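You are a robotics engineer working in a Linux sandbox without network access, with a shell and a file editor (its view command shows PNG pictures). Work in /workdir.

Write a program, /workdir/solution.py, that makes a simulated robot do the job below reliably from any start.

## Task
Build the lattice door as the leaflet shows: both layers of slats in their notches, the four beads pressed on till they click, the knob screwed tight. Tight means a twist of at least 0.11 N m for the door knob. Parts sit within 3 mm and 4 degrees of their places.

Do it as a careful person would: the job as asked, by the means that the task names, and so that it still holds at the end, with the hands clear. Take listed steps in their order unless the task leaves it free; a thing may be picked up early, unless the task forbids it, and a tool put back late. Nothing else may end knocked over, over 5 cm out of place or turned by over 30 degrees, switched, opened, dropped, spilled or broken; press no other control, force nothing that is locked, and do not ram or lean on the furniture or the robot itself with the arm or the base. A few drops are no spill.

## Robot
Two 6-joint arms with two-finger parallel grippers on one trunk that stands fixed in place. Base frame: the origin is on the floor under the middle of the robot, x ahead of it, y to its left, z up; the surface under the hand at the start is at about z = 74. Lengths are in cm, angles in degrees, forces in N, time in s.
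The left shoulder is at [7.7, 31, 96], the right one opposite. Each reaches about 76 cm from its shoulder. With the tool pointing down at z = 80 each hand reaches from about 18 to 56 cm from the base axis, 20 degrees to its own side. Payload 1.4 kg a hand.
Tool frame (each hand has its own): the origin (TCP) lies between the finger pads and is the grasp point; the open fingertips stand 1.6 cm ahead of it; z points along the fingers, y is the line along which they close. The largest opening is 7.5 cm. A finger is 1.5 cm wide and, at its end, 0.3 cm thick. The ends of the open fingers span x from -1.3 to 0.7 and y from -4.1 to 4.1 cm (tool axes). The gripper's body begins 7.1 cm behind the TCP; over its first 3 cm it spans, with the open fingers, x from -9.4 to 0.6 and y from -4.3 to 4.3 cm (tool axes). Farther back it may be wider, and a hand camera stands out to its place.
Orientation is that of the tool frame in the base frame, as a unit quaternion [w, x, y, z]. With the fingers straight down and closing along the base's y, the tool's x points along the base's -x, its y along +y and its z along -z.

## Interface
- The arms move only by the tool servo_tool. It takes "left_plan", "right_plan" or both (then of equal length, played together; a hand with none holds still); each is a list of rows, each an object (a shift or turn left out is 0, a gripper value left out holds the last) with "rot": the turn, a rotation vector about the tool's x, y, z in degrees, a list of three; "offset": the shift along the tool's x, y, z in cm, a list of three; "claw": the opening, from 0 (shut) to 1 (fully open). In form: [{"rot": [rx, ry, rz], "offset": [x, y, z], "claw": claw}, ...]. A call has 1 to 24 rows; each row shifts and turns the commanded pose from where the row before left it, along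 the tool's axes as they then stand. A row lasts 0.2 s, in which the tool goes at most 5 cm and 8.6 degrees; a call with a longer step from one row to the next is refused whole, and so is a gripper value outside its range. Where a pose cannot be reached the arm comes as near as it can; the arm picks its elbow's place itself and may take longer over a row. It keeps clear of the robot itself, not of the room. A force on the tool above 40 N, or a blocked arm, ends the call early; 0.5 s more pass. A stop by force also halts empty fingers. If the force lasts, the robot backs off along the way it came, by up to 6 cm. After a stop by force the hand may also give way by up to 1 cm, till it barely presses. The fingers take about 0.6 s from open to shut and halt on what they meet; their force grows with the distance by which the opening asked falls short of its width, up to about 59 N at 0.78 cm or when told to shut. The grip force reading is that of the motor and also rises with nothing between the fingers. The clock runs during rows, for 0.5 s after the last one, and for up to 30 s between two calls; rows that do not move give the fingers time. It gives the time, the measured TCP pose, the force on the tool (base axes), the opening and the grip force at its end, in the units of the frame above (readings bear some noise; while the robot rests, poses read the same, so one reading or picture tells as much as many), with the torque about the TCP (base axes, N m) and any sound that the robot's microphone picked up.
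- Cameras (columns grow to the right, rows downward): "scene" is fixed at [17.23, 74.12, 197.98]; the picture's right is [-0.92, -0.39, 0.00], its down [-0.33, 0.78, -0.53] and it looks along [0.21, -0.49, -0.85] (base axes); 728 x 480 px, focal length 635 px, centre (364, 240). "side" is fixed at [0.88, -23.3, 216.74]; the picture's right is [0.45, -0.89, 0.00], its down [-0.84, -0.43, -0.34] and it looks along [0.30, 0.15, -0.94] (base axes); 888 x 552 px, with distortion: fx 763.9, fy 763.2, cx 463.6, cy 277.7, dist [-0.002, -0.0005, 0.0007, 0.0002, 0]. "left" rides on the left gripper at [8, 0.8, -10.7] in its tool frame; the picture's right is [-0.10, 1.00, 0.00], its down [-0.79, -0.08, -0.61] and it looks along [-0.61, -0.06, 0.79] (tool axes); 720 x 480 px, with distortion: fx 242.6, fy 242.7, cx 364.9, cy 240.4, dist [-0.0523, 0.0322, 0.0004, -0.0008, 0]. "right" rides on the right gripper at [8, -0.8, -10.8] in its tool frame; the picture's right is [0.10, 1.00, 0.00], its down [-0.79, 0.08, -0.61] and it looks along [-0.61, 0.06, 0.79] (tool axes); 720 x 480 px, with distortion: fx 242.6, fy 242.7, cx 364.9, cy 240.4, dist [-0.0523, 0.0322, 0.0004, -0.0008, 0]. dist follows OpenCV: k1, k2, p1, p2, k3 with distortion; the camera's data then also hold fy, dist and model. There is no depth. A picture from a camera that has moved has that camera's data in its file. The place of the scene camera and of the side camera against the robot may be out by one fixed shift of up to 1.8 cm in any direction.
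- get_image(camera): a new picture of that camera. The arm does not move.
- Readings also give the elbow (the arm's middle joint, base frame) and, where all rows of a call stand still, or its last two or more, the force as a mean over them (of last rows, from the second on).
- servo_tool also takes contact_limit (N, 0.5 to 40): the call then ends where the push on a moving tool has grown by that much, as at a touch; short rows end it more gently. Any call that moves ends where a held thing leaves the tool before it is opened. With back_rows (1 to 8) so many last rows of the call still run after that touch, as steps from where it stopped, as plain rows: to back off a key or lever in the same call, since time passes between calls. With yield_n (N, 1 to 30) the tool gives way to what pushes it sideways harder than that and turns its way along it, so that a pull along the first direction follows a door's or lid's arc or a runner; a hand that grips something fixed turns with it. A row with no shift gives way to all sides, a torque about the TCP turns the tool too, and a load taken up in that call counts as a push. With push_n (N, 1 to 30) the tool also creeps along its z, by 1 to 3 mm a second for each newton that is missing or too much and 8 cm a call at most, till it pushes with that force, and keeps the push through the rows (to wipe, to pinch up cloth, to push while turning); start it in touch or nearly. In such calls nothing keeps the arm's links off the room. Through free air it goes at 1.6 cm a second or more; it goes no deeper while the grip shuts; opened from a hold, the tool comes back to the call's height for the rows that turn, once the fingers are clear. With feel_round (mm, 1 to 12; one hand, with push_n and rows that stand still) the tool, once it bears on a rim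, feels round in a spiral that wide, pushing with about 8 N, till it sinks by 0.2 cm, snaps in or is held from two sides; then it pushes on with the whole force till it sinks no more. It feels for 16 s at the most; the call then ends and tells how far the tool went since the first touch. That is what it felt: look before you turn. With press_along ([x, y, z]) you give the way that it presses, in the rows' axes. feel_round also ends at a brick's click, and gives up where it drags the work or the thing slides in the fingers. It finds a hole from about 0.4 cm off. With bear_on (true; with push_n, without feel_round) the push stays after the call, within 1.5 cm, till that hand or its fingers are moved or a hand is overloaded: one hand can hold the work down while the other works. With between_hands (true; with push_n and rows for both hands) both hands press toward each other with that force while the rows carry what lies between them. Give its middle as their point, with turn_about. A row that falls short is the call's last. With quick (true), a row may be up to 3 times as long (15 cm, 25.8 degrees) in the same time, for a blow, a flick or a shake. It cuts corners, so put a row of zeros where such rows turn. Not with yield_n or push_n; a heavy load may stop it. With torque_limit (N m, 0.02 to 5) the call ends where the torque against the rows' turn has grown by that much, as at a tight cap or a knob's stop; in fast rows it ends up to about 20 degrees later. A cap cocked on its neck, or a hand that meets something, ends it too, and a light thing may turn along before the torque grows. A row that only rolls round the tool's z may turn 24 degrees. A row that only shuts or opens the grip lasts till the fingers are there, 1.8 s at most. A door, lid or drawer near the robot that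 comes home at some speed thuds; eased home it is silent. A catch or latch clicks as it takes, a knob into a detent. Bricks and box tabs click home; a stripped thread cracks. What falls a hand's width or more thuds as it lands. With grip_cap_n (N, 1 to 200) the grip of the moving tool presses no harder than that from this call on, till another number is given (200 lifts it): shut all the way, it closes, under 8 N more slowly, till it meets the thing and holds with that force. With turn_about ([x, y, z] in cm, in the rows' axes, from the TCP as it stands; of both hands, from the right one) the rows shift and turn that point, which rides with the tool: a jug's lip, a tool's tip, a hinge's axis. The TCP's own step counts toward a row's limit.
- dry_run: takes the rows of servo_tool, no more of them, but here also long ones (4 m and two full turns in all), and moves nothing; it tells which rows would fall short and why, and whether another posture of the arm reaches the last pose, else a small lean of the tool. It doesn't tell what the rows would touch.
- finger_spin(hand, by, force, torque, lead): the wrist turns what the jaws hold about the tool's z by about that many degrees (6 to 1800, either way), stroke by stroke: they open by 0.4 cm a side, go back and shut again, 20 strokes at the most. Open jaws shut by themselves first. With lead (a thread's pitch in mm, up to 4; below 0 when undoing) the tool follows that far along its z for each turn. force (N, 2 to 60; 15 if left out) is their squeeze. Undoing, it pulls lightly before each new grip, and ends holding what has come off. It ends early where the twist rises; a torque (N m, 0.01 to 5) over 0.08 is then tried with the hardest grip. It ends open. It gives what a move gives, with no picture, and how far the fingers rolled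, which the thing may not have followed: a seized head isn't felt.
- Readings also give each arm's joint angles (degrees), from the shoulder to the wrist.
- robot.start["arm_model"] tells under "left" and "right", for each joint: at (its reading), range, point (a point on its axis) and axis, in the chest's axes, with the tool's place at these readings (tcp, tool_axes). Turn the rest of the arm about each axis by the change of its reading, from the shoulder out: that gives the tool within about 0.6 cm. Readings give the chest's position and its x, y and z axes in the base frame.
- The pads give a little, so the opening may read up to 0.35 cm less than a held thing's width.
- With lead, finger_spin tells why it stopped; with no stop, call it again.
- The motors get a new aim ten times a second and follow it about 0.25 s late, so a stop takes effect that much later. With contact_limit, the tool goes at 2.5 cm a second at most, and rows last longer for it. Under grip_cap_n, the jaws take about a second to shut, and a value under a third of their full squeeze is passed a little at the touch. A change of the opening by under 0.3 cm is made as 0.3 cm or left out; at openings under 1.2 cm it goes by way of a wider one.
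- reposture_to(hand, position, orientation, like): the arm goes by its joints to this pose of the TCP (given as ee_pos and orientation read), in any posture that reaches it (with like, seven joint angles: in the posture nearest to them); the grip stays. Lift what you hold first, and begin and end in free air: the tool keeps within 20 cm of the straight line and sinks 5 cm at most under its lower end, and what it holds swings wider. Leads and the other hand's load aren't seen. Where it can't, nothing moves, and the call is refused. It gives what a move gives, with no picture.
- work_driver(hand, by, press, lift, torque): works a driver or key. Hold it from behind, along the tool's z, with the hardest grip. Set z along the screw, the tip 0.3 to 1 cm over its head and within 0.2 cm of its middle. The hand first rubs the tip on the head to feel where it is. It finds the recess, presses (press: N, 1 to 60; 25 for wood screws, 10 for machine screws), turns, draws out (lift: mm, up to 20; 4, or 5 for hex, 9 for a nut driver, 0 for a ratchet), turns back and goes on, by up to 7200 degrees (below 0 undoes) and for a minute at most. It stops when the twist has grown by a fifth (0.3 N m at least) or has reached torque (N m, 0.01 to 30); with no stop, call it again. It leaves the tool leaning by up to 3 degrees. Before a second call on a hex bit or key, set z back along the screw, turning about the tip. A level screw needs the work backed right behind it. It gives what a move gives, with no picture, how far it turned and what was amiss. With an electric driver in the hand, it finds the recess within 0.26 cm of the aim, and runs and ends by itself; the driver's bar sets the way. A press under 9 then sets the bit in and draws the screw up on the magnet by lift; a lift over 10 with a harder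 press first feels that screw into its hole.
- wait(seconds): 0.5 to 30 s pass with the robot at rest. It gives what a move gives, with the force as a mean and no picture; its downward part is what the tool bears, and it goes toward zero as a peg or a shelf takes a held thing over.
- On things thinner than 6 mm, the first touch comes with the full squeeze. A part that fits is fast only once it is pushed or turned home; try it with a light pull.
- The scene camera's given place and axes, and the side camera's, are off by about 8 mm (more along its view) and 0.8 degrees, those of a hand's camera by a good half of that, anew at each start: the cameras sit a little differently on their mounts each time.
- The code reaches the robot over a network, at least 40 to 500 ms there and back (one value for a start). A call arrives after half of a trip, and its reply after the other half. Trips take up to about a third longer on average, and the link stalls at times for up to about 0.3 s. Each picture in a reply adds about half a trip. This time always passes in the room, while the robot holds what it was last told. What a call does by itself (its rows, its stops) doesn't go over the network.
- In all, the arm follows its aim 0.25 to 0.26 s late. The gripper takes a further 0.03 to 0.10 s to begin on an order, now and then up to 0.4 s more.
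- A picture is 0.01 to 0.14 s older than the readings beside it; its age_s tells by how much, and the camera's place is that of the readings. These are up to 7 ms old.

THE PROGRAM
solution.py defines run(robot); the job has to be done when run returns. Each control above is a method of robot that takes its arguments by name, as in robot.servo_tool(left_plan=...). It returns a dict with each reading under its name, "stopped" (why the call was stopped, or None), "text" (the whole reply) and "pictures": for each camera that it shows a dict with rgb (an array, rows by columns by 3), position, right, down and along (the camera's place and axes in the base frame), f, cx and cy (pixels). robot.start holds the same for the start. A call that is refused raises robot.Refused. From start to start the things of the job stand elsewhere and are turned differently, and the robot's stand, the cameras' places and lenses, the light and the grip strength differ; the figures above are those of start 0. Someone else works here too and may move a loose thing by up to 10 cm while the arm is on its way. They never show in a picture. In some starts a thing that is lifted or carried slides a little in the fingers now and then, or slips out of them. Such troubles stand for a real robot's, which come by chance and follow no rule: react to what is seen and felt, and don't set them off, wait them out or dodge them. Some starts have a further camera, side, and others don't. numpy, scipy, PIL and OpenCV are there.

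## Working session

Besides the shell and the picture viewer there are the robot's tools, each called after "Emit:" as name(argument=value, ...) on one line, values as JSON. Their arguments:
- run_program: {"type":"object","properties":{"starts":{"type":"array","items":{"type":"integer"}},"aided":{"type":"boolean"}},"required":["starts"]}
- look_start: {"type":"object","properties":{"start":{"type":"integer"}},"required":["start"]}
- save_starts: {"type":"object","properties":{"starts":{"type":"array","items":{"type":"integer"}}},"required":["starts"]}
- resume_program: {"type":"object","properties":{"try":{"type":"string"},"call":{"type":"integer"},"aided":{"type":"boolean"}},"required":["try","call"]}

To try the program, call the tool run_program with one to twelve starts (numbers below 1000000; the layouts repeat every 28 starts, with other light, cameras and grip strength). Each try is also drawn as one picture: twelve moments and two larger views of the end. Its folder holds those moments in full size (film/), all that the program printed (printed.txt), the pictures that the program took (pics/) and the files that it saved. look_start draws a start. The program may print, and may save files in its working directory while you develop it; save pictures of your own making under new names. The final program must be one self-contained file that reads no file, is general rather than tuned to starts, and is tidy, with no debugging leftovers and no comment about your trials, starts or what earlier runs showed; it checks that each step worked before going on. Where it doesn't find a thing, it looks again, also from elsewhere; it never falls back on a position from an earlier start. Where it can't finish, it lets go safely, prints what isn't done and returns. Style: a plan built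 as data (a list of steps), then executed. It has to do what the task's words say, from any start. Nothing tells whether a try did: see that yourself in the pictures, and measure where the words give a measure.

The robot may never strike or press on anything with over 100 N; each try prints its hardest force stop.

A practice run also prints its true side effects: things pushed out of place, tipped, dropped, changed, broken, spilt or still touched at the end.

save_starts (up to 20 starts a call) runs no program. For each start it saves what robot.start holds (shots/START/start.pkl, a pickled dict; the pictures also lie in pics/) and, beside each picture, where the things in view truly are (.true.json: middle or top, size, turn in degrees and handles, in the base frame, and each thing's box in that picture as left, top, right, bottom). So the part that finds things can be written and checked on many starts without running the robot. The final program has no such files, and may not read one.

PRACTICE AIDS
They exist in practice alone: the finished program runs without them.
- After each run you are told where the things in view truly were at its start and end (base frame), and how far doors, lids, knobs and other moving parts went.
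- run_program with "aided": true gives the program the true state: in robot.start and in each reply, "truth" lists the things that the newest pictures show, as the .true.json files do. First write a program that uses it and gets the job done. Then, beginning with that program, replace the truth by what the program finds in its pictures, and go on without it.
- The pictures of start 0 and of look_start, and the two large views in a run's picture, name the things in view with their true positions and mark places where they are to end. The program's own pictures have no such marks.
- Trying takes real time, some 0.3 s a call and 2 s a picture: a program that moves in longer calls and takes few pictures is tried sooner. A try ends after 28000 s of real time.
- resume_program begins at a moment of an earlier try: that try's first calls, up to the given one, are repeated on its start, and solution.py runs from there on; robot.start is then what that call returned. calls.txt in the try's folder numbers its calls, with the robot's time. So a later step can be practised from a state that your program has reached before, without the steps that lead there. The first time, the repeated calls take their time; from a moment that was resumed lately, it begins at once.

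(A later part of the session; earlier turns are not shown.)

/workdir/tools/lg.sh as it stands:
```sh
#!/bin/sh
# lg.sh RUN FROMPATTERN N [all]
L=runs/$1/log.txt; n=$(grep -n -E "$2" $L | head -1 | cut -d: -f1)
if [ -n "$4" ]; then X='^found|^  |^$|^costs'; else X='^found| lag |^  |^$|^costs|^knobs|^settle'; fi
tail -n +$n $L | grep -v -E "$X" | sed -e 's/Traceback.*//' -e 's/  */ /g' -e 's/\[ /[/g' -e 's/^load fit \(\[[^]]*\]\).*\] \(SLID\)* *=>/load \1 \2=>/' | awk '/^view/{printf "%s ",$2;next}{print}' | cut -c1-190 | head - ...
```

```bash
cd /workdir; cat src/p7_steps.py src/p8_plan.py
```

```text
# ---------------------------------------------------------------- the steps

class Seat:
    """A place as one arm meets it with a part in its fingers. A bar's near end is its +x end."""

    def __init__(self, bench, place):
        self.bench, self.place, self.grasp = bench, place, bench.fetch(place)
        self.arm, self.correction = self.grasp.arm, np.eye(4)
        self.door = bench.door.pose
        test_drop(self)

    @property
    def pose(self):
        return self.door @ self.place.pose @ self.grasp.turn

    def ends(self, where):
        return apply(where, vec(np.array([1, -1]) * anchor(self.place.kind), 0, 0))

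    def misses(self):
        """How far the near and the far end are from their places, as the readings give it."""
        return self.ends(inv(self.pose) @ self.arm.tool @ self.arm.held.pose) - self.ends(np.eye(4))

    def goal(self, **how):
        return self.pose @ tilted(self.place, **how) @ inv(self.arm.held.pose)

    def pushing(self, near=(0, 0, 0), far=0.0, **how):
        """The goal at which the near end pushes with this force, and the far end down with that."""
        forces = [self.pose[:3, :3] @ near, (0, 0, -far)]
        return self.arm.bearing(self.goal(**how) @ self.correction, self.ends(self.pose @ tilted(self.place, **how)), forces)

    def hover(self, up, **how):
        """Brings the part to this height over the seat, and measures there both the part and the door."""
        self.bench.travel(self.arm, self.goal(up=CARRY - self.place.pose[2, 3], **how))
        self.arm.move([self.goal(up=up, **how)], speed=2)
        view = View(self.arm)
        if self.place.kind != KNOB:
            self.bench.see_load(view)
        self.door = self.bench.see_door(view)

    def settle(self, up, **how):
        """Comes down to this height in steps that make up for the joints' lag."""
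        self.correction = np.eye(4)
        for above in (0.6, 0.35, 0.15, 0):
            goal = self.goal(up=up + above, **how)
            self.arm.move([goal @ self.correction], speed=0.5)
            if above:
                self.correction = self.correction @ nudge(0.7 * twist(inv(self.arm.tool) @ goal))
        trace("settled", (self.misses() - self.ends(tilted(self.place, up=up, **how)) + self.ends(np.eye(4))).ravel())

    def drop_far_end(self, near, rim, sunk):
        """Bears the far end down on its rim and sways it till it drops in. Returns whether the bar is down."""
        for widest in (2, 3.5):
            swings = np.interp(range(21), [0, 5, 15, 20], [0, widest, -widest, 0])
            self.arm.move([self.pushing(near, 2, rise=rim)], speed=0.5)
            trace("far on rim", self.misses().ravel())
            self.arm.move([self.pushing(near, 2, rise=rim, swing=swing) for swing in swings] + [self.pushing((0, 0, -2), 1.5)], speed=0.5)
            trace("far swayed", widest, self.misses().ravel())
            if self.misses()[:, 2].max() < sunk or self.bench.clicked:
                return True
        return False

    def let_go(self):
        self.arm.move([self.pushing((0, 0, -0.5), 0.5)], speed=0.5, rest=0)
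        self.bench.unfinished = self
        self.bench.release(self.arm)
        self.bench.rise(self.arm)

    def visible_top(self, eye):
        points, directions = bar_top(self.place.kind, eye)
        in_door = self.place.pose @ self.grasp.turn
        seen = self.bench.door.open_to(apply(in_door, eye), apply(in_door, points))
        return points[seen], directions[seen]

    def is_filled(self):
        """Looks from both sides whether both ends of a bar's top lie where they should."""
        kind, points, matched, aside = self.place.kind, [], [], []
        self.door = self.bench.door.pose
        for side in (1, -1):
            outlook = self.bench.chooser.outlook(self.arm, apply(self.pose, spine(kind)), side * self.pose[:3, 1])
            view = self.bench.look_from(self.arm, outlook)
            self.door = self.bench.see_door(view)
            fit = view.fit(self.visible_top, self.pose, (0.08, 0.06, 0.03, 0.3, 0.1, 0.2), (3, 2), view.gripper_mask())
            points.extend(fit.points[:, 0])
            matched.extend(fit.matched)
            aside.extend(abs(self.ends(inv(self.pose) @ fit.pose)[:, 1]))
        ends = [np.compress(np.multiply(points, end) > kind.size[0] / 6, matched) for end in (1, -1)]
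        trace("CHECK", [(len(end), round(float(end.mean()), 2)) for end in ends if len(end)], np.array(aside))
        return max(aside) < 0.28 and all(end.sum() > 0.62 * max(len(end), 15) for end in ends)

    def take_back(self):
        """Takes a part that does not lie as it should off the door."""
        kind, goal = self.place.kind, self.pose @ self.grasp.tool
        self.bench.travel(self.arm, raised(goal, CARRY - 1), opening=kind.size[1] + 1.6)
        self.bench.lower(self.arm, goal)
        self.bench.unfinished, self.bench.fallen = None, Part(kind, self.pose)
        self.bench.grip(self.arm, kind, self.pose)
        self.bench.fallen = None
        self.bench.rise(self.arm)

    def finish(self):
        truth(self.bench, self.arm, self.place)
        self.bench.unfinished, self.bench.slides = None, 0
        for arm in self.bench.arms:
            arm.caution = 0.0
        self.bench.door.add(self.place)


def insert_slat(seat):
    """Slides a slat's near end along its notch's outer wall into the notch, then drops the far end into the other."""
    place, arm = seat.place, seat.arm
    depth = FRAME_TOP - place.pose[2, 3]
    back, outward = (3.3, 0) if place.kind == LONG_SLAT else (0.9, seat.grasp.turn[1, 1])
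    ready, low = dict(back=back, aside=-0.45 * outward, rise=1.6), dict(up=depth - 0.75, rise=1.6)
    for _ in range(3):
        seat.hover(depth + 1.0, **ready)
        seat.settle(depth + 0.25, **ready)
        arm.move([seat.pushing(up=low["up"], **ready), seat.pushing((0, 1.6 * outward, 0), back=0.7 * back, **low)]
                 + [seat.pushing((2, outward + sway, 0), **low) for sway in (0.5, -0.5, -outward)], speed=0.5)
        along, _, up = seat.misses()[0]
        trace("near end", seat.misses().ravel())
        if along > -0.4 and up < depth - 0.35 and seat.drop_far_end((1.5, 0, -2), depth, 0.45):
            return seat.let_go()
        arm.move([seat.pushing(up=depth + 1.0, rise=1.0)], speed=0.7)
    raise Trouble(f"the {place.name} does not drop into its notches")


def lay_slat(bench, place):
    if not bench.unfinished:
        insert_slat(Seat(bench, place))
    seat = bench.unfinished
    if not seat.is_filled():
        truth(bench, seat.arm, place)
        seat.take_back()
        raise Trouble(f"the {place.name} does not lie in its notches")
    seat.finish()


# Where a hole is tried, round the spot at which its pin or stud was seen.
SEARCH = np.vstack([np.zeros(3), circle(0.2, 4), circle(0.4, 8)])[:, :2]


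def thread_bead(seat):
    """Rubs a bead's near hole onto its pin, then drops the far hole onto the other."""
    arm, pin = seat.arm, PIN_TOP - FRAME_TOP
    squeezed = seat.place.kind == SHORT_BEAD
    seat.bench.sounds.clear()
    seat.hover(2, rise=0.9)
    for x, y in SEARCH:
        seat.settle(pin + 0.3, back=x + 0.3 * squeezed, aside=y, rise=0.9)
        on_pin = dict(aside=y, up=pin - 0.2, rise=0.9)
        rubs = [(0.5, 0), (0.5, 1.3), (0.5, -1.3), (-0.5, 1), (-0.5, -1), (0, 0)]
        arm.move([seat.pushing((0, 0, -1.8), back=x + 0.3 * squeezed, **on_pin)]
                 + [seat.pushing((ahead + 0.7 * squeezed, aside, -1.8), back=x, **on_pin) for ahead, aside in rubs], speed=0.4)
        trace("near pin", x, y, seat.misses().ravel())
        if seat.drop_far_end((0.7 * squeezed, 0, -2), pin - 0.3, 0.5):
            return seat.let_go()
        arm.move([seat.pushing(up=2)], speed=0.5)
    raise Trouble(f"the {seat.place.name} does not find its pins")


def press_home(bench, place, along):
    """Presses on a bead with the shut fingertips, harder and harder till it clicks."""
    bead = bench.door.pose @ place.pose
    tip = apply(bead, (along, 0, place.kind.size[2]))
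    touch = cheapest(bench.chooser.touching(arm, tip, np.zeros(3), 40) for arm in bench.arms)
    if not touch:
        return
    view = bench.look_from(touch.arm, raised(touch.tool, 4.5), opening=0)
    arm, tool = touch.arm, bench.see_door(view, apply(bead, corners(place.kind.size))) @ place.pose @ inv(bead) @ touch.tool
    arm.move([raised(tool, 1)], speed=2, rest=0)
    for force in (3, 12, 16, 20, 24, 28, 32):
        stopped = arm.follow([arm.bearing(tool, apply(tool, [(0, 0, TIP)]), (0, 0, -force))], speed=0.6, rest=2)
        trace("press", force, twist(inv(tool) @ arm.tool), arm.reply[arm.name + "_ft_force"], bench.sounds)
        if stopped or bench.clicked:
            break
    arm.move([raised(tool, 1)], speed=1.5)
    bench.rise(arm)


def press_bead(bench, place):
    if not bench.unfinished:
        thread_bead(Seat(bench, place))
    seat = bench.unfinished
    for along in (0, 5, -5):
        if not bench.clicked:
            press_home(bench, place, along)
    if bench.clicked:
        return seat.finish()
    seat.door = bench.door.pose
    seat.take_back()
    raise Trouble(f"the {place.name} does not click")


STROKE, TIGHT_TWIST, TURNING_GRIP = 45, 0.24, 48


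def set_knob(seat):
    """Feels for the frame's top, then tries spot after spot till the knob sinks onto its stud.
    Returns the tool's pose there."""
    arm = seat.arm
    seat.hover(2)
    beside = seat.door @ pose((STUD[0], 3, FRAME_TOP)) @ seat.grasp.turn @ inv(arm.held.pose)
    arm.move([raised(beside, 1.8), raised(beside, -0.9)], speed=0.5, rest=2)
    sunk = seat.misses()[:, 2].mean() + 0.72
    trace("frame top", sunk - .72)
    arm.move([raised(beside, 2), seat.goal(up=2)], speed=1)
    for x, y in SEARCH:
        seat.settle(1.15, back=x, aside=y)
        stirring = [(dx, dy, -0.3) for dx, dy, _ in circle(1, 6)] + [(0, 0, -1)]
        for rubs in ([(0, 0, -0.3)], stirring, stirring):
            arm.move([seat.pushing(back=x + dx, aside=y + dy, up=up) for dx, dy, up in rubs], speed=0.4)
            trace("feel", x, y, seat.misses().mean(0))
            if seat.misses()[:, 2].mean() < sunk:
                over = seat.pushing()
                over[:3, 3] = arm.tool[:3, 3]
                return over
        arm.move([seat.pushing(up=2)], speed=0.4)
    raise Trouble("the knob does not find its stud")


def turn_knob(arm, over):
    """Turns the knob under this pose, stroke by stroke. Returns whether it got tight."""
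    def arc(start, end, depth):
        return raised(over, -depth) @ flat(0, 0, 0, np.linspace(start, end, 13)[1:])

    last = 0.0
    for stroke in range(45):
        arm.follow([], opening=0, grip_cap_n=TURNING_GRIP)
        if abs(arm.width + 0.15 - KNOB.size[1]) > 0.3:
            return False
        arm.move(arc(-STROKE * bool(stroke), STROKE, 0.8))
        against = arm.reply[arm.name + "_ft_torque"][2]
        trace("stroke", stroke, against, twist(inv(over) @ arm.tool)[:3])
        if against > 1.7 * TIGHT_TWIST or min(against, last) > TIGHT_TWIST:
            return True
        last = against
        arm.grip(KNOB.size[1] + 0.9)
        arm.move(arc(STROKE, -STROKE, 0.3))
    return False


def screw_knob(bench, place):
    """Sets the knob on its stud, or takes hold of it there again, and turns it till it is tight."""
    seat = bench.unfinished
    if seat:
        seat.door = bench.door.pose
        view = bench.look_from(seat.arm, raised(seat.pose @ seat.grasp.tool, CARRY - FRAME_TOP), opening=KNOB.size[1] + 1.6)
        seat.door = bench.see_door(view)
        over = raised(seat.pose @ seat.grasp.tool, 0.2)
        bench.lower(seat.arm, over)
    else:
        seat = Seat(bench, place)
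        over = set_knob(seat)
        bench.unfinished, seat.arm.held = seat, None
    truth(bench, seat.arm, place)
    tight = turn_knob(seat.arm, over)
    seat.arm.follow([], opening=KNOB.size[1] + 2, grip_cap_n=200)
    bench.rise(seat.arm)
    if not tight:
        bench.unfinished = None
        raise Trouble("the knob does not get tight")
    seat.finish()


def shove_door(bench, shift):
    """Clears the door's way, then moves it with shut fingers: from its window while that is empty."""
    door = bench.door
    way = np.vstack([door.solid, door.solid + shift * (1 + 2 / norm(shift))])
    for part in list(bench.table.parts):
        if (footprint(way, 1) & footprint(part.solid)).any():
            trace("IN THE WAY", part.kind.name, part.pose[:2, 3])
            grasp = bench.chooser.transfer(part, None, way)
            if not grasp:
                return bench.rake(part)
            if not bench.take(grasp):
                return None
            bench.put_down(grasp.arm, grasp.spot)
    face = -FRAME_SIZE / 2 if door.filled else WINDOW / 2
    tip = door.pose[:3, 3] + (face - 2.8) * unit(shift) + (0, 0, 0.6)
    touch = cheapest(bench.chooser.touching(arm, tip, shift * (1 + 2 / norm(shift)), 36) for arm in bench.arms)
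    if not touch:
        raise Trouble("no hand can move the door frame")
    trace("SHOVE", shift, touch.arm.name, touch.cost, touch.tool[:3, 0], touch.tool[:3, 2])
    bench.see_door(bench.look_from(touch.arm, raised(touch.tool, CARRY), opening=0))
    bench.drag(touch.arm, touch.tool, touch.shift, 6 * unit(shift) - (0, 0, 2) if door.filled else 3 * unit(shift))
    return bench.survey()


def station_door(bench):
    """Draws the frame toward the robot or pushes it off, so that the hands reach all its places."""
    for _ in range(6):
        door, table = bench.door, bench.table
        x, outward = door.pose[0, 3], door.axis_toward((1, 0, 0))
        edge = MAP_X[table.top[:, cells(door.pose[:3, 3])[1]].argmax()]
        excess = x - max(edge + 12.5, 41)
        lack = min(39.5 - x, table.to_tall[footprint(door.solid)].min() - 3)
        if excess < 3 and lack < 2:
            return
        shove_door(bench, outward * (lack if lack >= 2 else -excess))


def bring_stud_near(bench):
    """Shifts the door, first sideways and then toward the robot, till a hand can turn the knob on its stud."""
    for _ in range(6):
        chooser, door, table = bench.chooser, bench.door, bench.table

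        def strain_at(shift):
            return min(chooser.placing(arm, KNOB_PLACE, pose(shift) @ door.pose).min() for arm in bench.arms)

        if np.isfinite(strain_at(np.zeros(3))):
            return
        options = []
        for aside, nearer in zip(*grid(np.arange(-32, 33, 2), np.arange(0, 13, 2))):
            shifts = aside * door.axis_toward((0, 1, 0)), nearer * door.axis_toward((-1, 0, 0))
            moved = door.solid + sum(shifts)
            if table.to_edge[cells(moved.mean(0))] > 7.5 and table.to_tall[cells(moved)].min() > 3:
                options.append((strain_at(sum(shifts)) + abs(aside) / 6 + nearer, shifts[0 if aside else 1]))
        cost, shift = min(options, key=lambda option: option[0], default=(np.inf, None))
        trace("STUD", cost, shift)
        if np.isinf(cost):
            break
        shove_door(bench, shift)
    raise Trouble("no hand can reach the stud")




# ---------------------------------------------------------------- the plan

Step = namedtuple("Step", "name action")
PLAN = ([Step("find the frame and the parts", Bench.get_bearings), Step("bring the frame within reach", station_door)]
        + [Step(f"lay one {place.name}", partial(lay_slat, place=place)) for place in LOWER_SLATS + UPPER_SLATS]
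        + [Step(f"press on one {place.name}", partial(press_bead, place=place)) for place in LONG_BEADS + SHORT_BEADS]
        + [Step("bring the stud within reach", bring_stud_near),
           Step("screw the knob tight", partial(screw_knob, place=KNOB_PLACE))])
ATTEMPTS = 6


def carry_out(step, bench, troubles):
    """Does a step, looking afresh after each trouble. Returns whether it worked."""
    for attempt in range(ATTEMPTS):
        try:
            if attempt:
                bench.regain()
            step.action(bench)
            return True
        except troubles as trouble:
            print(f"{step.name}: {trouble}")
            trace("TROUBLE", step.name, traceback.format_exc()[-600:])
    return False


def run(robot):
    bench, troubles = Bench(Counted(robot)), (Trouble, robot.Refused)
    first = resume(bench)
    for index, step in enumerate(PLAN):
        if index < first: continue
        if not carry_out(step, bench, troubles):
            print("Not done:", "; ".join(step.name for step in PLAN[index:]))
            break
        checkpoint(bench, index)
    else:
        print("The lattice door is built.")
    carry_out(Step("clear the hands", Bench.withdraw), bench, troubles)
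```

```bash
cd /workdir; for s in 45 56 43 62 47 53 44 46 48 51; do echo "== $s"; grep -E '^stroke|left the tool|TROUBLE screw' runs/032_start$s/log.txt | tail -8 | cut -c1-220; done
```

```text
== 45
left t 1225 at [39.24 14.89 80.11] lag [-2.9   1.17  0.99] [-2.53  8.88 -6.23] w 0.07 stopped in row 12 (left hand): the held thing left the tool; the commanded pose is now the measured one
TROUBLE screw the knob tight Traceback (most recent call last):
<run_path>.Trouble: stopped in row 12 (left hand): the held thing left the tool; the commanded pose is now the measured one
TROUBLE screw the knob tight Traceback (most recent call last):
TROUBLE screw the knob tight Traceback (most recent call last):
TROUBLE screw the knob tight Traceback (most recent call last):
TROUBLE screw the knob tight Traceback (most recent call last):
TROUBLE screw the knob tight Traceback (most recent call last):
== 56
stroke 21 0.06 [-0.08  0.03  0.5 ]
stroke 22 0.02 [-0.04 -0.04  0.47]
stroke 23 0.04 [-0.15  0.01  0.47]
stroke 24 0.37 [-0.15 -0.17  0.37]
left t 1846 at [47.47  8.7  79.88] lag [1.62 0.24 0.62] [  0.19  -3.55 -26.81] w 0.04 stopped in row 9 (left hand): the held thing left the tool; the commanded pose is now the measured one
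TROUBLE screw the knob tight Traceback (most recent call last):
<run_path>.Trouble: stopped in row 9 (left hand): the held thing left the tool; the commanded pose is now the measured one
stroke 0 0.41 [-0.02 -0.25  0.32]
== 43
stroke 22 0.04 [-0.4  -0.07  0.7 ]
stroke 23 0.04 [-0.4  -0.08  0.8 ]
stroke 24 0.26 [-0.27  0.09  0.73]
left t 1182 at [39.68 13.16 79.54] lag [ 1.94 -0.02  0.1 ] [ -0.96  -3.45 -49.64] w 0.00 stopped in row 6 (left hand): the held thing left the tool; the commanded pose is now the measured one
TROUBLE screw the knob tight Traceback (most recent call last):
<run_path>.Trouble: stopped in row 6 (left hand): the held thing left the tool; the commanded pose is now the measured one
stroke 0 0.27 [-0.02 -0.15  0.21]
stroke 1 0.35 [ 0.09 -0.05  0.54]
== 62
stroke 17 0.06 [ 0.06 -0.11  0.79]
stroke 18 0.06 [ 0.03 -0.03  0.85]
stroke 19 0.05 [-0.02 -0.22  0.76]
stroke 20 0.08 [ 0.02 -0.2   0.69]
stroke 21 0.09 [-0.15 -0.08  0.85]
stroke 22 0.02 [-0.02 -0.14  0.84]
stroke 23 0.05 [-0.1  -0.19  0.8 ]
stroke 24 0.41 [-0.16 -0.37  0.71]
== 47
stroke 17 0.09 [-0.14  0.04  0.18]
stroke 18 0.03 [-0.16  0.04  0.19]
stroke 19 0.09 [-0.08  0.1   0.27]
stroke 20 0.05 [-0.11  0.06  0.22]
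stroke 21 0.02 [-0.06  0.1   0.31]
stroke 22 0.03 [-0.07  0.09  0.21]
stroke 23 0.06 [-0.06  0.16  0.32]
stroke 24 0.47 [-0.1   0.11  0.2 ]
== 53
stroke 17 0.03 [-0.14 -0.24  0.64]
stroke 18 0.09 [-0.15 -0.27  0.76]
stroke 19 0.04 [-0.03 -0.13  0.69]
stroke 20 0.04 [-0.09 -0.21  0.51]
stroke 21 0.03 [-0.09 -0.18  0.66]
stroke 22 0.09 [-0.17 -0.27  0.7 ]
stroke 23 0.05 [-0.1  -0.19  0.75]
stroke 24 0.52 [-0.05 -0.2   0.74]
== 44
stroke 18 0.01 [-0.21 -0.36  0.27]
stroke 19 -0.03 [-0.22 -0.35  0.22]
stroke 20 0.05 [-0.27 -0.45  0.24]
stroke 21 0.06 [-0.19 -0.37  0.38]
stroke 22 0.02 [-0.21 -0.38  0.21]
stroke 23 0.06 [-0.27 -0.42  0.22]
stroke 24 0.40 [-0.19 -0.33  0.25]
stroke 25 0.40 [-0.2  -0.33  0.33]
== 46
stroke 17 0.10 [-0.01  0.32  0.53]
stroke 18 0.09 [0.1  0.29 0.58]
stroke 19 0.04 [0.11 0.38 0.6 ]
stroke 20 0.07 [0.18 0.4  0.59]
stroke 21 0.06 [0.21 0.44 0.61]
stroke 22 0.07 [0.11 0.33 0.6 ]
stroke 23 0.08 [0.14 0.43 0.5 ]
stroke 24 0.56 [0.04 0.16 0.54]
== 48
stroke 17 0.02 [-0.15  0.07  0.29]
stroke 18 0.04 [-0.22 -0.03  0.25]
stroke 19 -0.01 [-0.28 -0.03  0.19]
stroke 20 0.05 [-0.3  -0.04  0.34]
stroke 21 0.01 [-0.29  0.05  0.37]
stroke 22 0.02 [-0.16  0.16  0.45]
stroke 23 0.05 [-0.3   0.06  0.29]
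stroke 24 0.52 [-0.12  0.25  0.21]
== 51
stroke 18 0.00 [0.16 0.03 0.35]
stroke 19 0.04 [0.21 0.08 0.37]
stroke 20 0.12 [0.19 0.09 0.17]
stroke 21 0.04 [0.15 0.03 0.26]
stroke 22 0.08 [0.2  0.07 0.28]
stroke 23 0.00 [0.23 0.09 0.43]
stroke 24 0.36 [0.16 0.02 0.36]
stroke 25 0.41 [0.2  0.05 0.28]
```

```bash
cd /workdir; tools/lg.sh 032_start45 'CHECKPOINT 16' 140 all | cut -c1-260 | awk 'NR<25 || NR>60'
```

```text
CHECKPOINT 16 call 530 t 901.30
===== knob [-12.8 0. ] lying knob [44.09 56.83] 6.11 left [0.57 0. 1.76 21.94 0. -178.66] SPOT lying knob [32. 55.] 135.00
right t 907 at [27.93 -44.75 94.76] lag [-0.07 0.25 -0.24] [-0.02 -0.25 0.02] w 0.00 
left t 910 at [44.4 56.62 82.71] lag [-0.25 -0.1 -0.05] [-0.31 -0.04 -0.25] w 3.50 
119 knob fit lying knob [-0.18 0.15 0.96] contrast 1.64 [4502, 4998, 4998, 4463, 4461, 4461, 4997]
left t 911 at [44.51 56.84 77.31] lag [0.01 -0.07 0.04] [-0.52 -0.36 0.16] w 3.50 
left t 912 at [44.5 56.98 75.96] lag [-0. 0.08 0.19] [-0.53 -0.37 0.05] w 3.50 
left t 914 at [44.49 56.91 75.93] lag [-0.01 0.01 0.16] [-0.42 -0.38 0.04] w 2.38 
left t 915 at [44.3 56.75 82.05] lag [-0.22 -0.16 -0.7 ] [0.36 0.45 -0.09] w 2.38 
left t 921 at [31.51 55.35 82.47] lag [-0.1 -0.03 -0.48] [-0.19 0.32 -0.12] w 2.38 
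left t 922 at [31.52 55.35 82.46] lag [-0.09 -0.03 -0.49] [-0.19 0.32 -0.12] w 2.38 
left t 923 at [31.59 55.39 76.8 ] lag [-0.02 0. -0.16] [0.27 0.24 -0.22] w 2.38 
left t 925 at [31.52 55.36 75.88] lag [-0.09 -0.03 0.17] [0.32 0.35 -0.22] w 2.38 
left t 926 at [31.69 55.59 75.89] lag [0.08 0.21 0.16] [0.87 0.22 -0.39] w 3.56 
left t 927 at [31.46 55.38 82.28] lag [-0.14 -0.01 -0.42] [0.05 0.34 -0.3 ] w 3.56 
===== knob [-12.8 0. ] lying knob [32. 55.] 10.21 left [1.24 -0. 1.59 -0. 42. -0. ] SPOT knob [37. 30.] -90.00
left t 933 at [30.97 55.68 82.48] lag [-0.27 -0.07 -0.14] [-0.39 -0.17 0.05] w 3.56 
left t 936 at [31.08 55.6 82.47] lag [-0.04 -0.27 -0.12] [-0.24 -0.27 0.26] w 3.56 
120 knob fit lying knob [-0.49 0.27 -0.07] contrast 1.57 [3250, 4908, 4910, 4087, 4089, 4080, 4908]
left t 937 at [31.17 55.48 77.15] lag [-0.11 0.14 0.06] [-0.51 -0.2 0.29] w 3.56 
left t 938 at [31.12 55.52 75.76] lag [-0.15 0.17 0.18] [-0.55 -0.21 0.19] w 3.56 
left t 940 at [31.17 55.54 75.76] lag [-0.1 0.2 0.18] [-0.55 -0.21 0.19] w 2.38 
left t 941 at [31.07 55.23 82.09] lag [-0.21 -0.11 -0.5 ] [-0.18 -0.18 -0.24] w 2.38 
left t 947 at [37.5 37.85 83.31] lag [0.01 0.08 -0.42] [-0.23 -0.71 0.05] w 2.38 
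left t 996 at [42.01 13.62 79.42] lag [-0.11 -0.08 -0.44] [-0.1 -0.4 0.14] w 3.37 
left t 998 at [42. 13.57 79.46] lag [-0.13 -0.13 -0.4 ] [-0.18 -0.46 -0.12] w 2.38 
left t 1001 at [41.96 13.77 79.41] lag [-0.17 0.07 0.07] [-0.04 0.16 -0.8 ] w 2.38 
stroke 2 0.01 [0.11 0.14 0.74]
left t 1002 at [41.94 13.73 79.42] lag [-0.19 0.03 0.07] [-0.29 0.09 -0.7 ] w 3.37 
left t 1005 at [41.98 13.61 79.37] lag [-0.14 -0.1 -0.49] [-0.15 -0.29 -0.27] w 3.37 
left t 1006 at [42.01 13.65 79.41] lag [-0.11 -0.06 -0.44] [-0.22 -0.2 -0.27] w 2.38 
left t 1009 at [41.94 13.77 79.37] lag [-0.19 0.07 0.02] [-0.06 0.05 -0.8 ] w 2.38 
stroke 3 0.02 [0.13 0.15 0.79]
left t 1010 at [42.13 13.72 79.42] lag [0. 0.02 0.07] [-0.42 -0.01 -0.7 ] w 3.37 
left t 1014 at [42.02 13.52 79.45] lag [-0.1 -0.18 -0.41] [0.04 -0.16 -0.26] w 3.37 
left t 1014 at [42.05 13.54 79.63] lag [-0.07 -0.16 -0.23] [0.06 -0.01 -0.01] w 2.38 
left t 1018 at [41.8 13.75 79.53] lag [-0.33 0.05 0.2 ] [-0.26 0.9 -0.7 ] w 2.38 
stroke 4 0.05 [0.26 0.2 0.63]
left t 1018 at [42.26 13.55 79.41] lag [0.14 -0.15 0.05] [-0.26 -0.38 -0.44] w 3.37 
left t 1022 at [42.19 13.47 79.51] lag [0.07 -0.23 -0.34] [-0.23 -0.21 0.14] w 3.37 
left t 1023 at [41.98 13.51 79.41] lag [-0.14 -0.19 -0.44] [-0.25 -0.36 -0.03] w 2.38 
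left t 1026 at [41.83 13.73 79.39] lag [-0.3 0.03 0.05] [-0.44 0.58 -0.71] w 2.38 
stroke 5 0.01 [0.24 0.16 0.77]
left t 1027 at [42.06 13.7 79.45] lag [-0.07 0. 0.1 ] [-0.63 0.15 -0.59] w 3.37 
left t 1030 at [42.01 13.45 79.41] lag [-0.11 -0.25 -0.44] [-0.13 -0.14 -0.11] w 3.37 
left t 1032 at [42.01 13.46 79.44] lag [-0.11 -0.24 -0.42] [0.03 -0.17 0.05] w 2.38 
left t 1035 at [41.75 13.79 79.4 ] lag [-0.38 0.09 0.08] [-0.24 1.01 -0.7 ] w 2.38 
stroke 6 0.05 [0.29 0.26 0.75]
left t 1036 at [41.92 13.72 79.38] lag [-0.21 0.02 0.05] [-0.53 0.72 -0.59] w 3.37 
left t 1039 at [42.2 13.34 79.4 ] lag [0.08 -0.36 -0.45] [-0.22 -0.2 -0.11] w 3.37 
left t 1040 at [41.97 13.37 79.36] lag [-0.15 -0.33 -0.5 ] [-0.16 -0.3 -0.02] w 2.38 
left t 1044 at [41.81 13.75 79.36] lag [-0.32 0.05 0.04] [-0.33 1.14 -0.84] w 2.38 
stroke 7 0.06 [0.25 0.19 0.79]
left t 1045 at [41.9 14.01 79.34] lag [-0.23 0.31 0.01] [-0.93 1.14 -0.5 ] w 3.37 
left t 1048 at [39.22 13.82 79.38] lag [-2.89 0.12 -0.28] [-6.09 0.41 4.75] w 3.37 
left t 1049 at [39.43 13.72 79.33] lag [-2.68 0.02 -0.34] [-5.68 0.7 3.85] w 2.38 
left t 1052 at [39.28 14.76 79.34] lag [-2.84 1.03 0.18] [-0.83 7.64 -0.95] w 2.38 
stroke 8 0.02 [2. 2.27 0.81]
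left t 1053 at [40.21 14.36 79.14] lag [-1.92 0.64 -0.09] [-0.59 5.16 -0.33] w 3.37 
left t 1056 at [39.01 13.38 79.31] lag [-3.09 -0.32 -0.33] [-5.99 1.89 4.32] w 3.37 
left t 1058 at [39.34 13.25 79.26] lag [-2.76 -0.45 -0.4 ] [-5.22 2.01 4.15] w 2.38 
left t 1061 at [39.13 14.98 79.29] lag [-2.99 1.24 0.14] [-0.98 8.14 -0.95] w 2.34 
stroke 9 0.00 [2.03 2.53 0.86]
left t 1062 at [40.64 14.33 78.93] lag [-1.49 0.61 -0.33] [-0.89 4.04 -0.67] w 3.33 
left t 1065 at [39.46 13.29 79.35] lag [-2.64 -0.4 -0.32] [-5.13 1.65 4.65] w 3.33 heard: pop
left t 1066 at [39.85 13.19 79.3 ] lag [-2.26 -0.5 -0.4 ] [-4.3 1.53 3.82] w 2.38 
left t 1070 at [39.35 15.14 79.4 ] lag [-2.78 1.41 0.23] [-1.6 7.88 -1.21] w 2.34 heard: snap
stroke 10 0.03 [1.77 2.57 0.76]
left t 1071 at [41.2 14.24 79.01] lag [-0.93 0.53 -0.27] [-0.82 3.1 -0.64] w 3.37 
left t 1074 at [39.86 13.16 79.29] lag [-2.24 -0.53 -0.39] [-4.64 1.57 4.32] w 3.33 
left t 1075 at [40.25 13. 79.25] lag [-1.86 -0.69 -0.46] [-3.73 1.52 3.67] w 2.28 heard: pop
left t 1078 at [39.31 15.14 79.43] lag [-2.82 1.41 0.26] [-1.73 7.79 -1.21] w 2.31 heard: snap
stroke 11 0.06 [1.8 2.59 0.73]
left t 1079 at [41.64 14.05 79.19] lag [-0.49 0.35 -0.12] [-1.22 2.11 -0.65] w 3.40 
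left t 1082 at [40.24 13.12 79.27] lag [-1.87 -0.57 -0.45] [-3.47 1.14 3.83] w 3.40 
left t 1084 at [40.58 13. 79.2 ] lag [-1.53 -0.69 -0.54] [-2.88 1.13 3.5 ] w 2.31 
left t 1087 at [39.58 15.1 79.37] lag [-2.55 1.37 0.19] [-1.68 7.44 -1.09] w 2.31 
stroke 12 0.05 [1.58 2.43 0.79]
left t 1088 at [41.57 14.1 79.03] lag [-0.56 0.4 -0.28] [-1.45 2.15 -0.54] w 3.33 
left t 1091 at [40.41 13.05 79.24] lag [-1.7 -0.64 -0.48] [-3.78 1.2 3.57] w 3.30 
left t 1092 at [40.63 12.96 79.18] lag [-1.48 -0.73 -0.57] [-2.89 0.98 3.08] w 2.28 
left t 1095 at [39.62 15.11 79.36] lag [-2.51 1.38 0.18] [-2.03 7.37 -1.34] w 2.28 
stroke 13 0.03 [1.54 2.41 0.8 ]
left t 1096 at [41.6 14.12 78.98] lag [-0.53 0.41 -0.33] [-1.21 2.11 -0.99] w 3.40 
left t 1100 at [40.5 12.97 79.26] lag [-1.61 -0.72 -0.46] [-3.48 1.41 3.17] w 3.40 
left t 1101 at [40.82 12.85 79.23] lag [-1.29 -0.84 -0.52] [-2.58 1.35 2.78] w 2.28 
left t 1104 at [39.6 15.16 79.41] lag [-2.53 1.43 0.23] [-1.88 7.59 -1.21] w 2.28 
stroke 14 0.09 [1.54 2.47 0.75]
left t 1105 at [41.44 14.23 78.85] lag [-0.69 0.52 -0.45] [-1.72 2.55 -0.67] w 3.40 
left t 1108 at [40.54 12.91 79.24] lag [-1.57 -0.78 -0.49] [-3.44 1.16 3.01] w 3.37 
left t 1110 at [40.87 12.8 79.18] lag [-1.24 -0.88 -0.58] [-2.45 1.16 2.94] w 2.28 
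left t 1113 at [39.77 15.06 79.39] lag [-2.36 1.34 0.2 ] [-2.2 7.05 -1.34] w 2.28 
stroke 15 0.06 [1.43 2.31 0.77]
left t 1114 at [41.73 14.07 79.23] lag [-0.4 0.37 -0.08] [-1.65 2.3 -0.66] w 3.40 
left t 1117 at [40.86 12.97 79.28] lag [-1.25 -0.72 -0.47] [-2.73 0.96 2.93] w 3.37 
left t 1118 at [41.11 12.86 79.24] lag [-1. -0.82 -0.53] [-2.1 0.7 2.43] w 2.31 
left t 1121 at [40.02 14.97 79.4 ] lag [-2.11 1.25 0.19] [-2.08 6.45 -1.32] w 2.31 
stroke 16 0.02 [1.25 2.11 0.76]
left t 1123 at [41.58 14.14 79.01] lag [-0.55 0.44 -0.3 ] [-1.64 2.3 -0.89] w 3.33 
left t 1126 at [40.93 12.83 79.24] lag [-1.18 -0.85 -0.52] [-2.48 1. 2.78] w 3.30 
left t 1127 at [41.21 12.76 79.17] lag [-0.9 -0.92 -0.61] [-1.89 0.99 2.44] w 2.28 
left t 1130 at [40.11 14.87 79.33] lag [-2.02 1.15 0.12] [-2.02 6.08 -1.32] w 2.28 
stroke 17 0.08 [1.22 1.97 0.82]
left t 1131 at [41.86 13.95 79.14] lag [-0.27 0.25 -0.18] [-1.27 1.77 -0.75] w 3.40 
```

```bash
cd /workdir; tools/lg.sh 032_start45 'CHECKPOINT 16' 200 all | cut -c1-200 | awk '(NR>=25 && NR<=60) || (NR>=160)'; grep -n -i -E "knob" src/p5_reach.py | head -40
```

```text
left t 950 at [36.87 30.4 83.68] lag [-0.15 -0.08 -0.51] [-0.17 -0.58 0.34] w 2.38 
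left t 951 at [36.8 30.5 78.01] lag [-0.21 0.03 -0.17] [0.04 -0.58 0.25] w 2.38 
left t 953 at [36.93 30.46 77.08] lag [-0.08 -0.01 0.15] [0.03 -0.15 0.07] w 2.38 
left t 954 at [36.93 30.48 76.94] lag [-0.08 0.01 0.01] [0.23 -0.22 -0.19] w 3.56 
left t 955 at [36.88 30.4 82.33] lag [-0.13 -0.07 -0.38] [0.26 -0.4 -0.27] w 3.56 
===== knob [-12.8 0. ] knob [37. 30.] 0.69 left [0. -0. 3.15 -0. 0. -0. ]
left t 958 at [37.01 30.02 83.87] lag [0.01 0.01 -0.28] [0.3 0.25 -0.08] w 3.56 
121 knob fit knob [-0.11 0.11 0. ] contrast 1.64 [2897, 1960, 1962, 1949, 1955, 1960, 1950]
left t 959 at [37.13 30.17 78.6 ] lag [0.02 0.06 -0.07] [0.44 -0.24 -0.25] w 3.56 
left t 960 at [37.23 30.13 77.1 ] lag [0.11 0.02 -0.07] [0.44 -0.24 -0.25] w 3.56 
left t 961 at [37.22 30.12 77.08] lag [0.1 0.01 -0.09] [0.45 -0.07 -0.25] w 2.34 
left t 963 at [37.06 30.13 83.79] lag [-0.06 0.01 -0.35] [-0.12 0.02 -0.26] w 2.34 
left t 966 at [42.31 13.63 83.87] lag [0.13 -0.03 -0.24] [0.08 -0.26 -0.41] w 2.34 
left t 967 at [42.25 13.71 81.51] lag [0.07 0.05 -0.2 ] [0.08 -0.26 -0.41] w 2.34 
122 door fit 0.82 597 [-0.12 -0.02 0.02 0.07 -0.22 0.06]
left t 970 at [45.23 13.64 79.7 ] lag [0.09 -0.08 0.92] [0.37 -0.39 -0.19] w 2.34 
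frame top 0.03
left t 973 at [42.09 13.94 81.18] lag [-0.05 0.12 -0.49] [-0.14 0.06 -0.24] w 2.34 
left t 974 at [42.14 13.83 81.15] lag [0. 0.02 -0.28] [0.14 -0.11 -0.23] w 2.34 
left t 975 at [42.14 13.83 81.15] lag [0.01 0.03 -0.22] [0.23 -0.19 -0.39] w 2.34 
left t 976 at [42.19 13.83 81.01] lag [0.05 0.05 -0.18] [0.33 -0.27 -0.55] w 2.34 
left t 977 at [42.11 13.78 80.9 ] lag [0.01 0.02 -0.1 ] [-0.04 -0.45 -0.25] w 2.34 
settled [0.03 -0.01 0.08 0.03 0. 0.09]
left t 978 at [42.12 13.7 80.15] lag [0.02 -0.05 0.6 ] [0.07 -0.42 -0.25] w 2.34 
feel 0.00 0.00 [0.06 0.07 0.49]
left t 979 at [42.14 13.72 80.18] lag [0.04 -0.03 0.62] [0.18 -0.39 -0.24] w 2.34 
TRUTH knob [0.04 -0.06 0.55] yaw 21.00 tilt 0 z [77.1, 80.4] frame [41.8, 0.6, 75.8] -92.00
left t 980 at [42.14 13.72 80.18] lag [0.04 -0.03 0.62] [0.18 -0.39 -0.24] w 2.34 
left t 983 at [42.17 13.68 80.18] lag [0.05 -0.01 0.82] [-0.12 -0.29 -0.79] w 2.34 
stroke 0 0.01 [-0.04 -0.04 -0.02]
left t 984 at [42.55 13.52 80.09] lag [0.43 -0.17 0.71] [0.03 -1.48 -0.76] w 3.37 
left t 988 at [42.07 13.73 79.46] lag [-0.05 0.02 -0.4 ] [-0.16 -0.3 -0.02] w 3.37 
left t 989 at [42.06 13.65 79.48] lag [-0.06 -0.06 -0.38] [-0.06 -0.23 -0.11] w 2.38 
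left t 992 at [42.05 13.72 79.4 ] lag [-0.07 0.02 0.05] [-0.09 -0.06 -0.57] w 2.38 
stroke 1 0.05 [0.05 0.05 0.75]
left t 993 at [42.08 13.74 79.36] lag [-0.04 0.04 0.01] [-0.07 0.06 -0.33] w 3.37 
left t 1165 at [41.67 13.94 78.97] lag [-0.46 0.24 -0.33] [-1.2 2.22 -0.76] w 3.33 
left t 1168 at [41.11 12.76 79.27] lag [-1.01 -0.92 -0.49] [-2.91 0.69 1.83] w 3.30 
left t 1169 at [41.45 12.66 79.24] lag [-0.66 -1.02 -0.54] [-1.83 0.76 1.61] w 2.31 
left t 1173 at [40.2 14.71 79.32] lag [-1.93 0.99 0.11] [-1.99 6.32 -1.08] w 2.31 
stroke 22 0.09 [1.22 1.79 0.84]
left t 1174 at [41.53 13.92 78.96] lag [-0.6 0.22 -0.34] [-1.63 2.42 -0.55] w 3.33 
left t 1177 at [41.13 12.63 79.25] lag [-0.98 -1.05 -0.51] [-2.72 0.83 1.68] w 3.30 
left t 1178 at [41.47 12.55 79.22] lag [-0.64 -1.13 -0.56] [-1.8 0.92 1.62] w 2.31 
left t 1181 at [40.22 14.55 79.33] lag [-1.91 0.84 0.12] [-2.02 6.08 -1.32] w 2.31 
stroke 23 0.04 [1.27 1.64 0.83]
left t 1182 at [41.65 13.73 78.93] lag [-0.48 0.03 -0.37] [-1.21 2.11 -0.99] w 3.40 
left t 1186 at [41.29 12.66 79.3 ] lag [-0.83 -1.02 -0.47] [-2.33 0.68 1.6 ] w 3.40 
left t 1187 at [41.56 12.59 79.24] lag [-0.56 -1.09 -0.55] [-1.77 0.52 1.19] w 2.34 
left t 1190 at [40.35 14.49 79.37] lag [-1.78 0.78 0.16] [-1.82 5.93 -1.2 ] w 2.34 
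stroke 24 0.09 [1.19 1.53 0.78]
left t 1191 at [41.97 13.62 79.24] lag [-0.16 -0.06 -0.07] [-1.95 1.89 -0.66] w 3.37 
left t 1194 at [41.19 12.62 79.23] lag [-0.93 -1.06 -0.54] [-2.49 0.71 1.43] w 3.33 
left t 1195 at [41.53 12.49 79.24] lag [-0.59 -1.19 -0.54] [-1.96 0.81 0.78] w 2.31 
left t 1198 at [40.42 14.45 79.32] lag [-1.71 0.74 0.1 ] [-1.94 5.96 -0.96] w 2.31 
stroke 25 0.09 [1.15 1.46 0.84]
left t 1199 at [42.23 13.49 79.12] lag [0.1 -0.2 -0.2] [-1.31 1.54 -0.88] w 3.33 
left t 1202 at [41.26 12.44 79.26] lag [-0.85 -1.24 -0.51] [-2.24 0.75 1.6 ] w 3.30 
left t 1204 at [41.6 12.33 79.24] lag [-0.52 -1.34 -0.55] [-1.68 0.58 1.2 ] w 2.31 
left t 1207 at [40.28 14.4 79.34] lag [-1.85 0.69 0.14] [-1.76 6.28 -1.19] w 2.31 
stroke 26 0.01 [1.29 1.48 0.81]
left t 1208 at [42.03 13.49 79.14] lag [-0.1 -0.2 -0.17] [-0.93 1.71 -0.85] w 3.30 
left t 1211 at [41.39 12.59 79.34] lag [-0.73 -1.09 -0.44] [-2.35 0.53 1.18] w 3.30 
left t 1212 at [41.69 12.5 79.26] lag [-0.43 -1.18 -0.53] [-1.67 0.59 0.79] w 2.34 
left t 1216 at [40.47 14.29 79.42] lag [-1.66 0.58 0.21] [-1.79 6.04 -1.66] w 2.34 
stroke 27 0.18 [1.18 1.29 0.74]
left t 1217 at [42.07 13.45 78.92] lag [-0.06 -0.24 -0.39] [-1.06 1.61 -0.99] w 3.37 
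left t 1220 at [41.23 12.48 79.32] lag [-0.88 -1.2 -0.44] [-2.78 0.93 1.43] w 3.33 
left t 1221 at [41.57 12.38 79.26] lag [-0.54 -1.3 -0.53] [-1.53 0.97 1.21] w 2.34 
left t 1225 at [39.24 14.89 80.11] lag [-2.9 1.17 0.99] [-2.53 8.88 -6.23] w 0.07 stopped in row 12 (left hand): the held thing left the tool; the commanded pose is now the measured one
TROUBLE screw the knob tight 
<run_path>.Trouble: stopped in row 12 (left hand): the held thing left the tool; the commanded pose is now the measured one
left t 1225 at [39.45 14.79 80.03] lag [0.21 -0.1 -0.1 ] [0.05 -0.59 -0.01] w 0.07 
left t 1227 at [39.7 14.64 82.19] lag [0.46 -0.25 -0.54] [0.12 -0.94 -0. ] w 0.07 
right t 1227 at [27.8 -44.77 94.8 ] lag [-0.2 0.23 -0.2 ] [-0.02 -0.25 0.13] w 0.00 
right t 1228 at [27.8 -44.77 94.8 ] lag [-0.2 0.23 -0.2 ] [-0.02 -0.25 0.13] w 0.00 
left t 1232 at [28.09 44.96 94.04] lag [0.09 -0.04 -0.96] [0.88 -0.6 0.15] w 7.49 
40:            knobs = [footprint(part.solid, 2.5) for part in table.parts if part.kind in KNOBS]
41:            self.to_high = distance_to(np.any(knobs + [footprint(door.solid)], axis=0))
101:    return {KNOB: flat(0, 0, 0, np.arange(0, 360, 15)), LYING_KNOB: HALF_TURNS[:1]}.get(kind, HALF_TURNS)
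106:    if kind == KNOB:
109:    if kind == LYING_KNOB:
120:    return [(KNOB, LYING)] * (kind == LYING_KNOB) + [(kind, np.eye(4))]
138:    if place.kind == KNOB:
145:    A bar swings round its other end or slides along; the knob rolls, and a bar on edge falls over."""
148:        turns = symmetries(KNOB if kind in KNOBS else kind)
188:        if place.kind == KNOB:
236:        if part.kind not in BARS + KNOBS:
245:                    taking = taking + self.serving(arm, part.kind, KNOB_PLACE)
```

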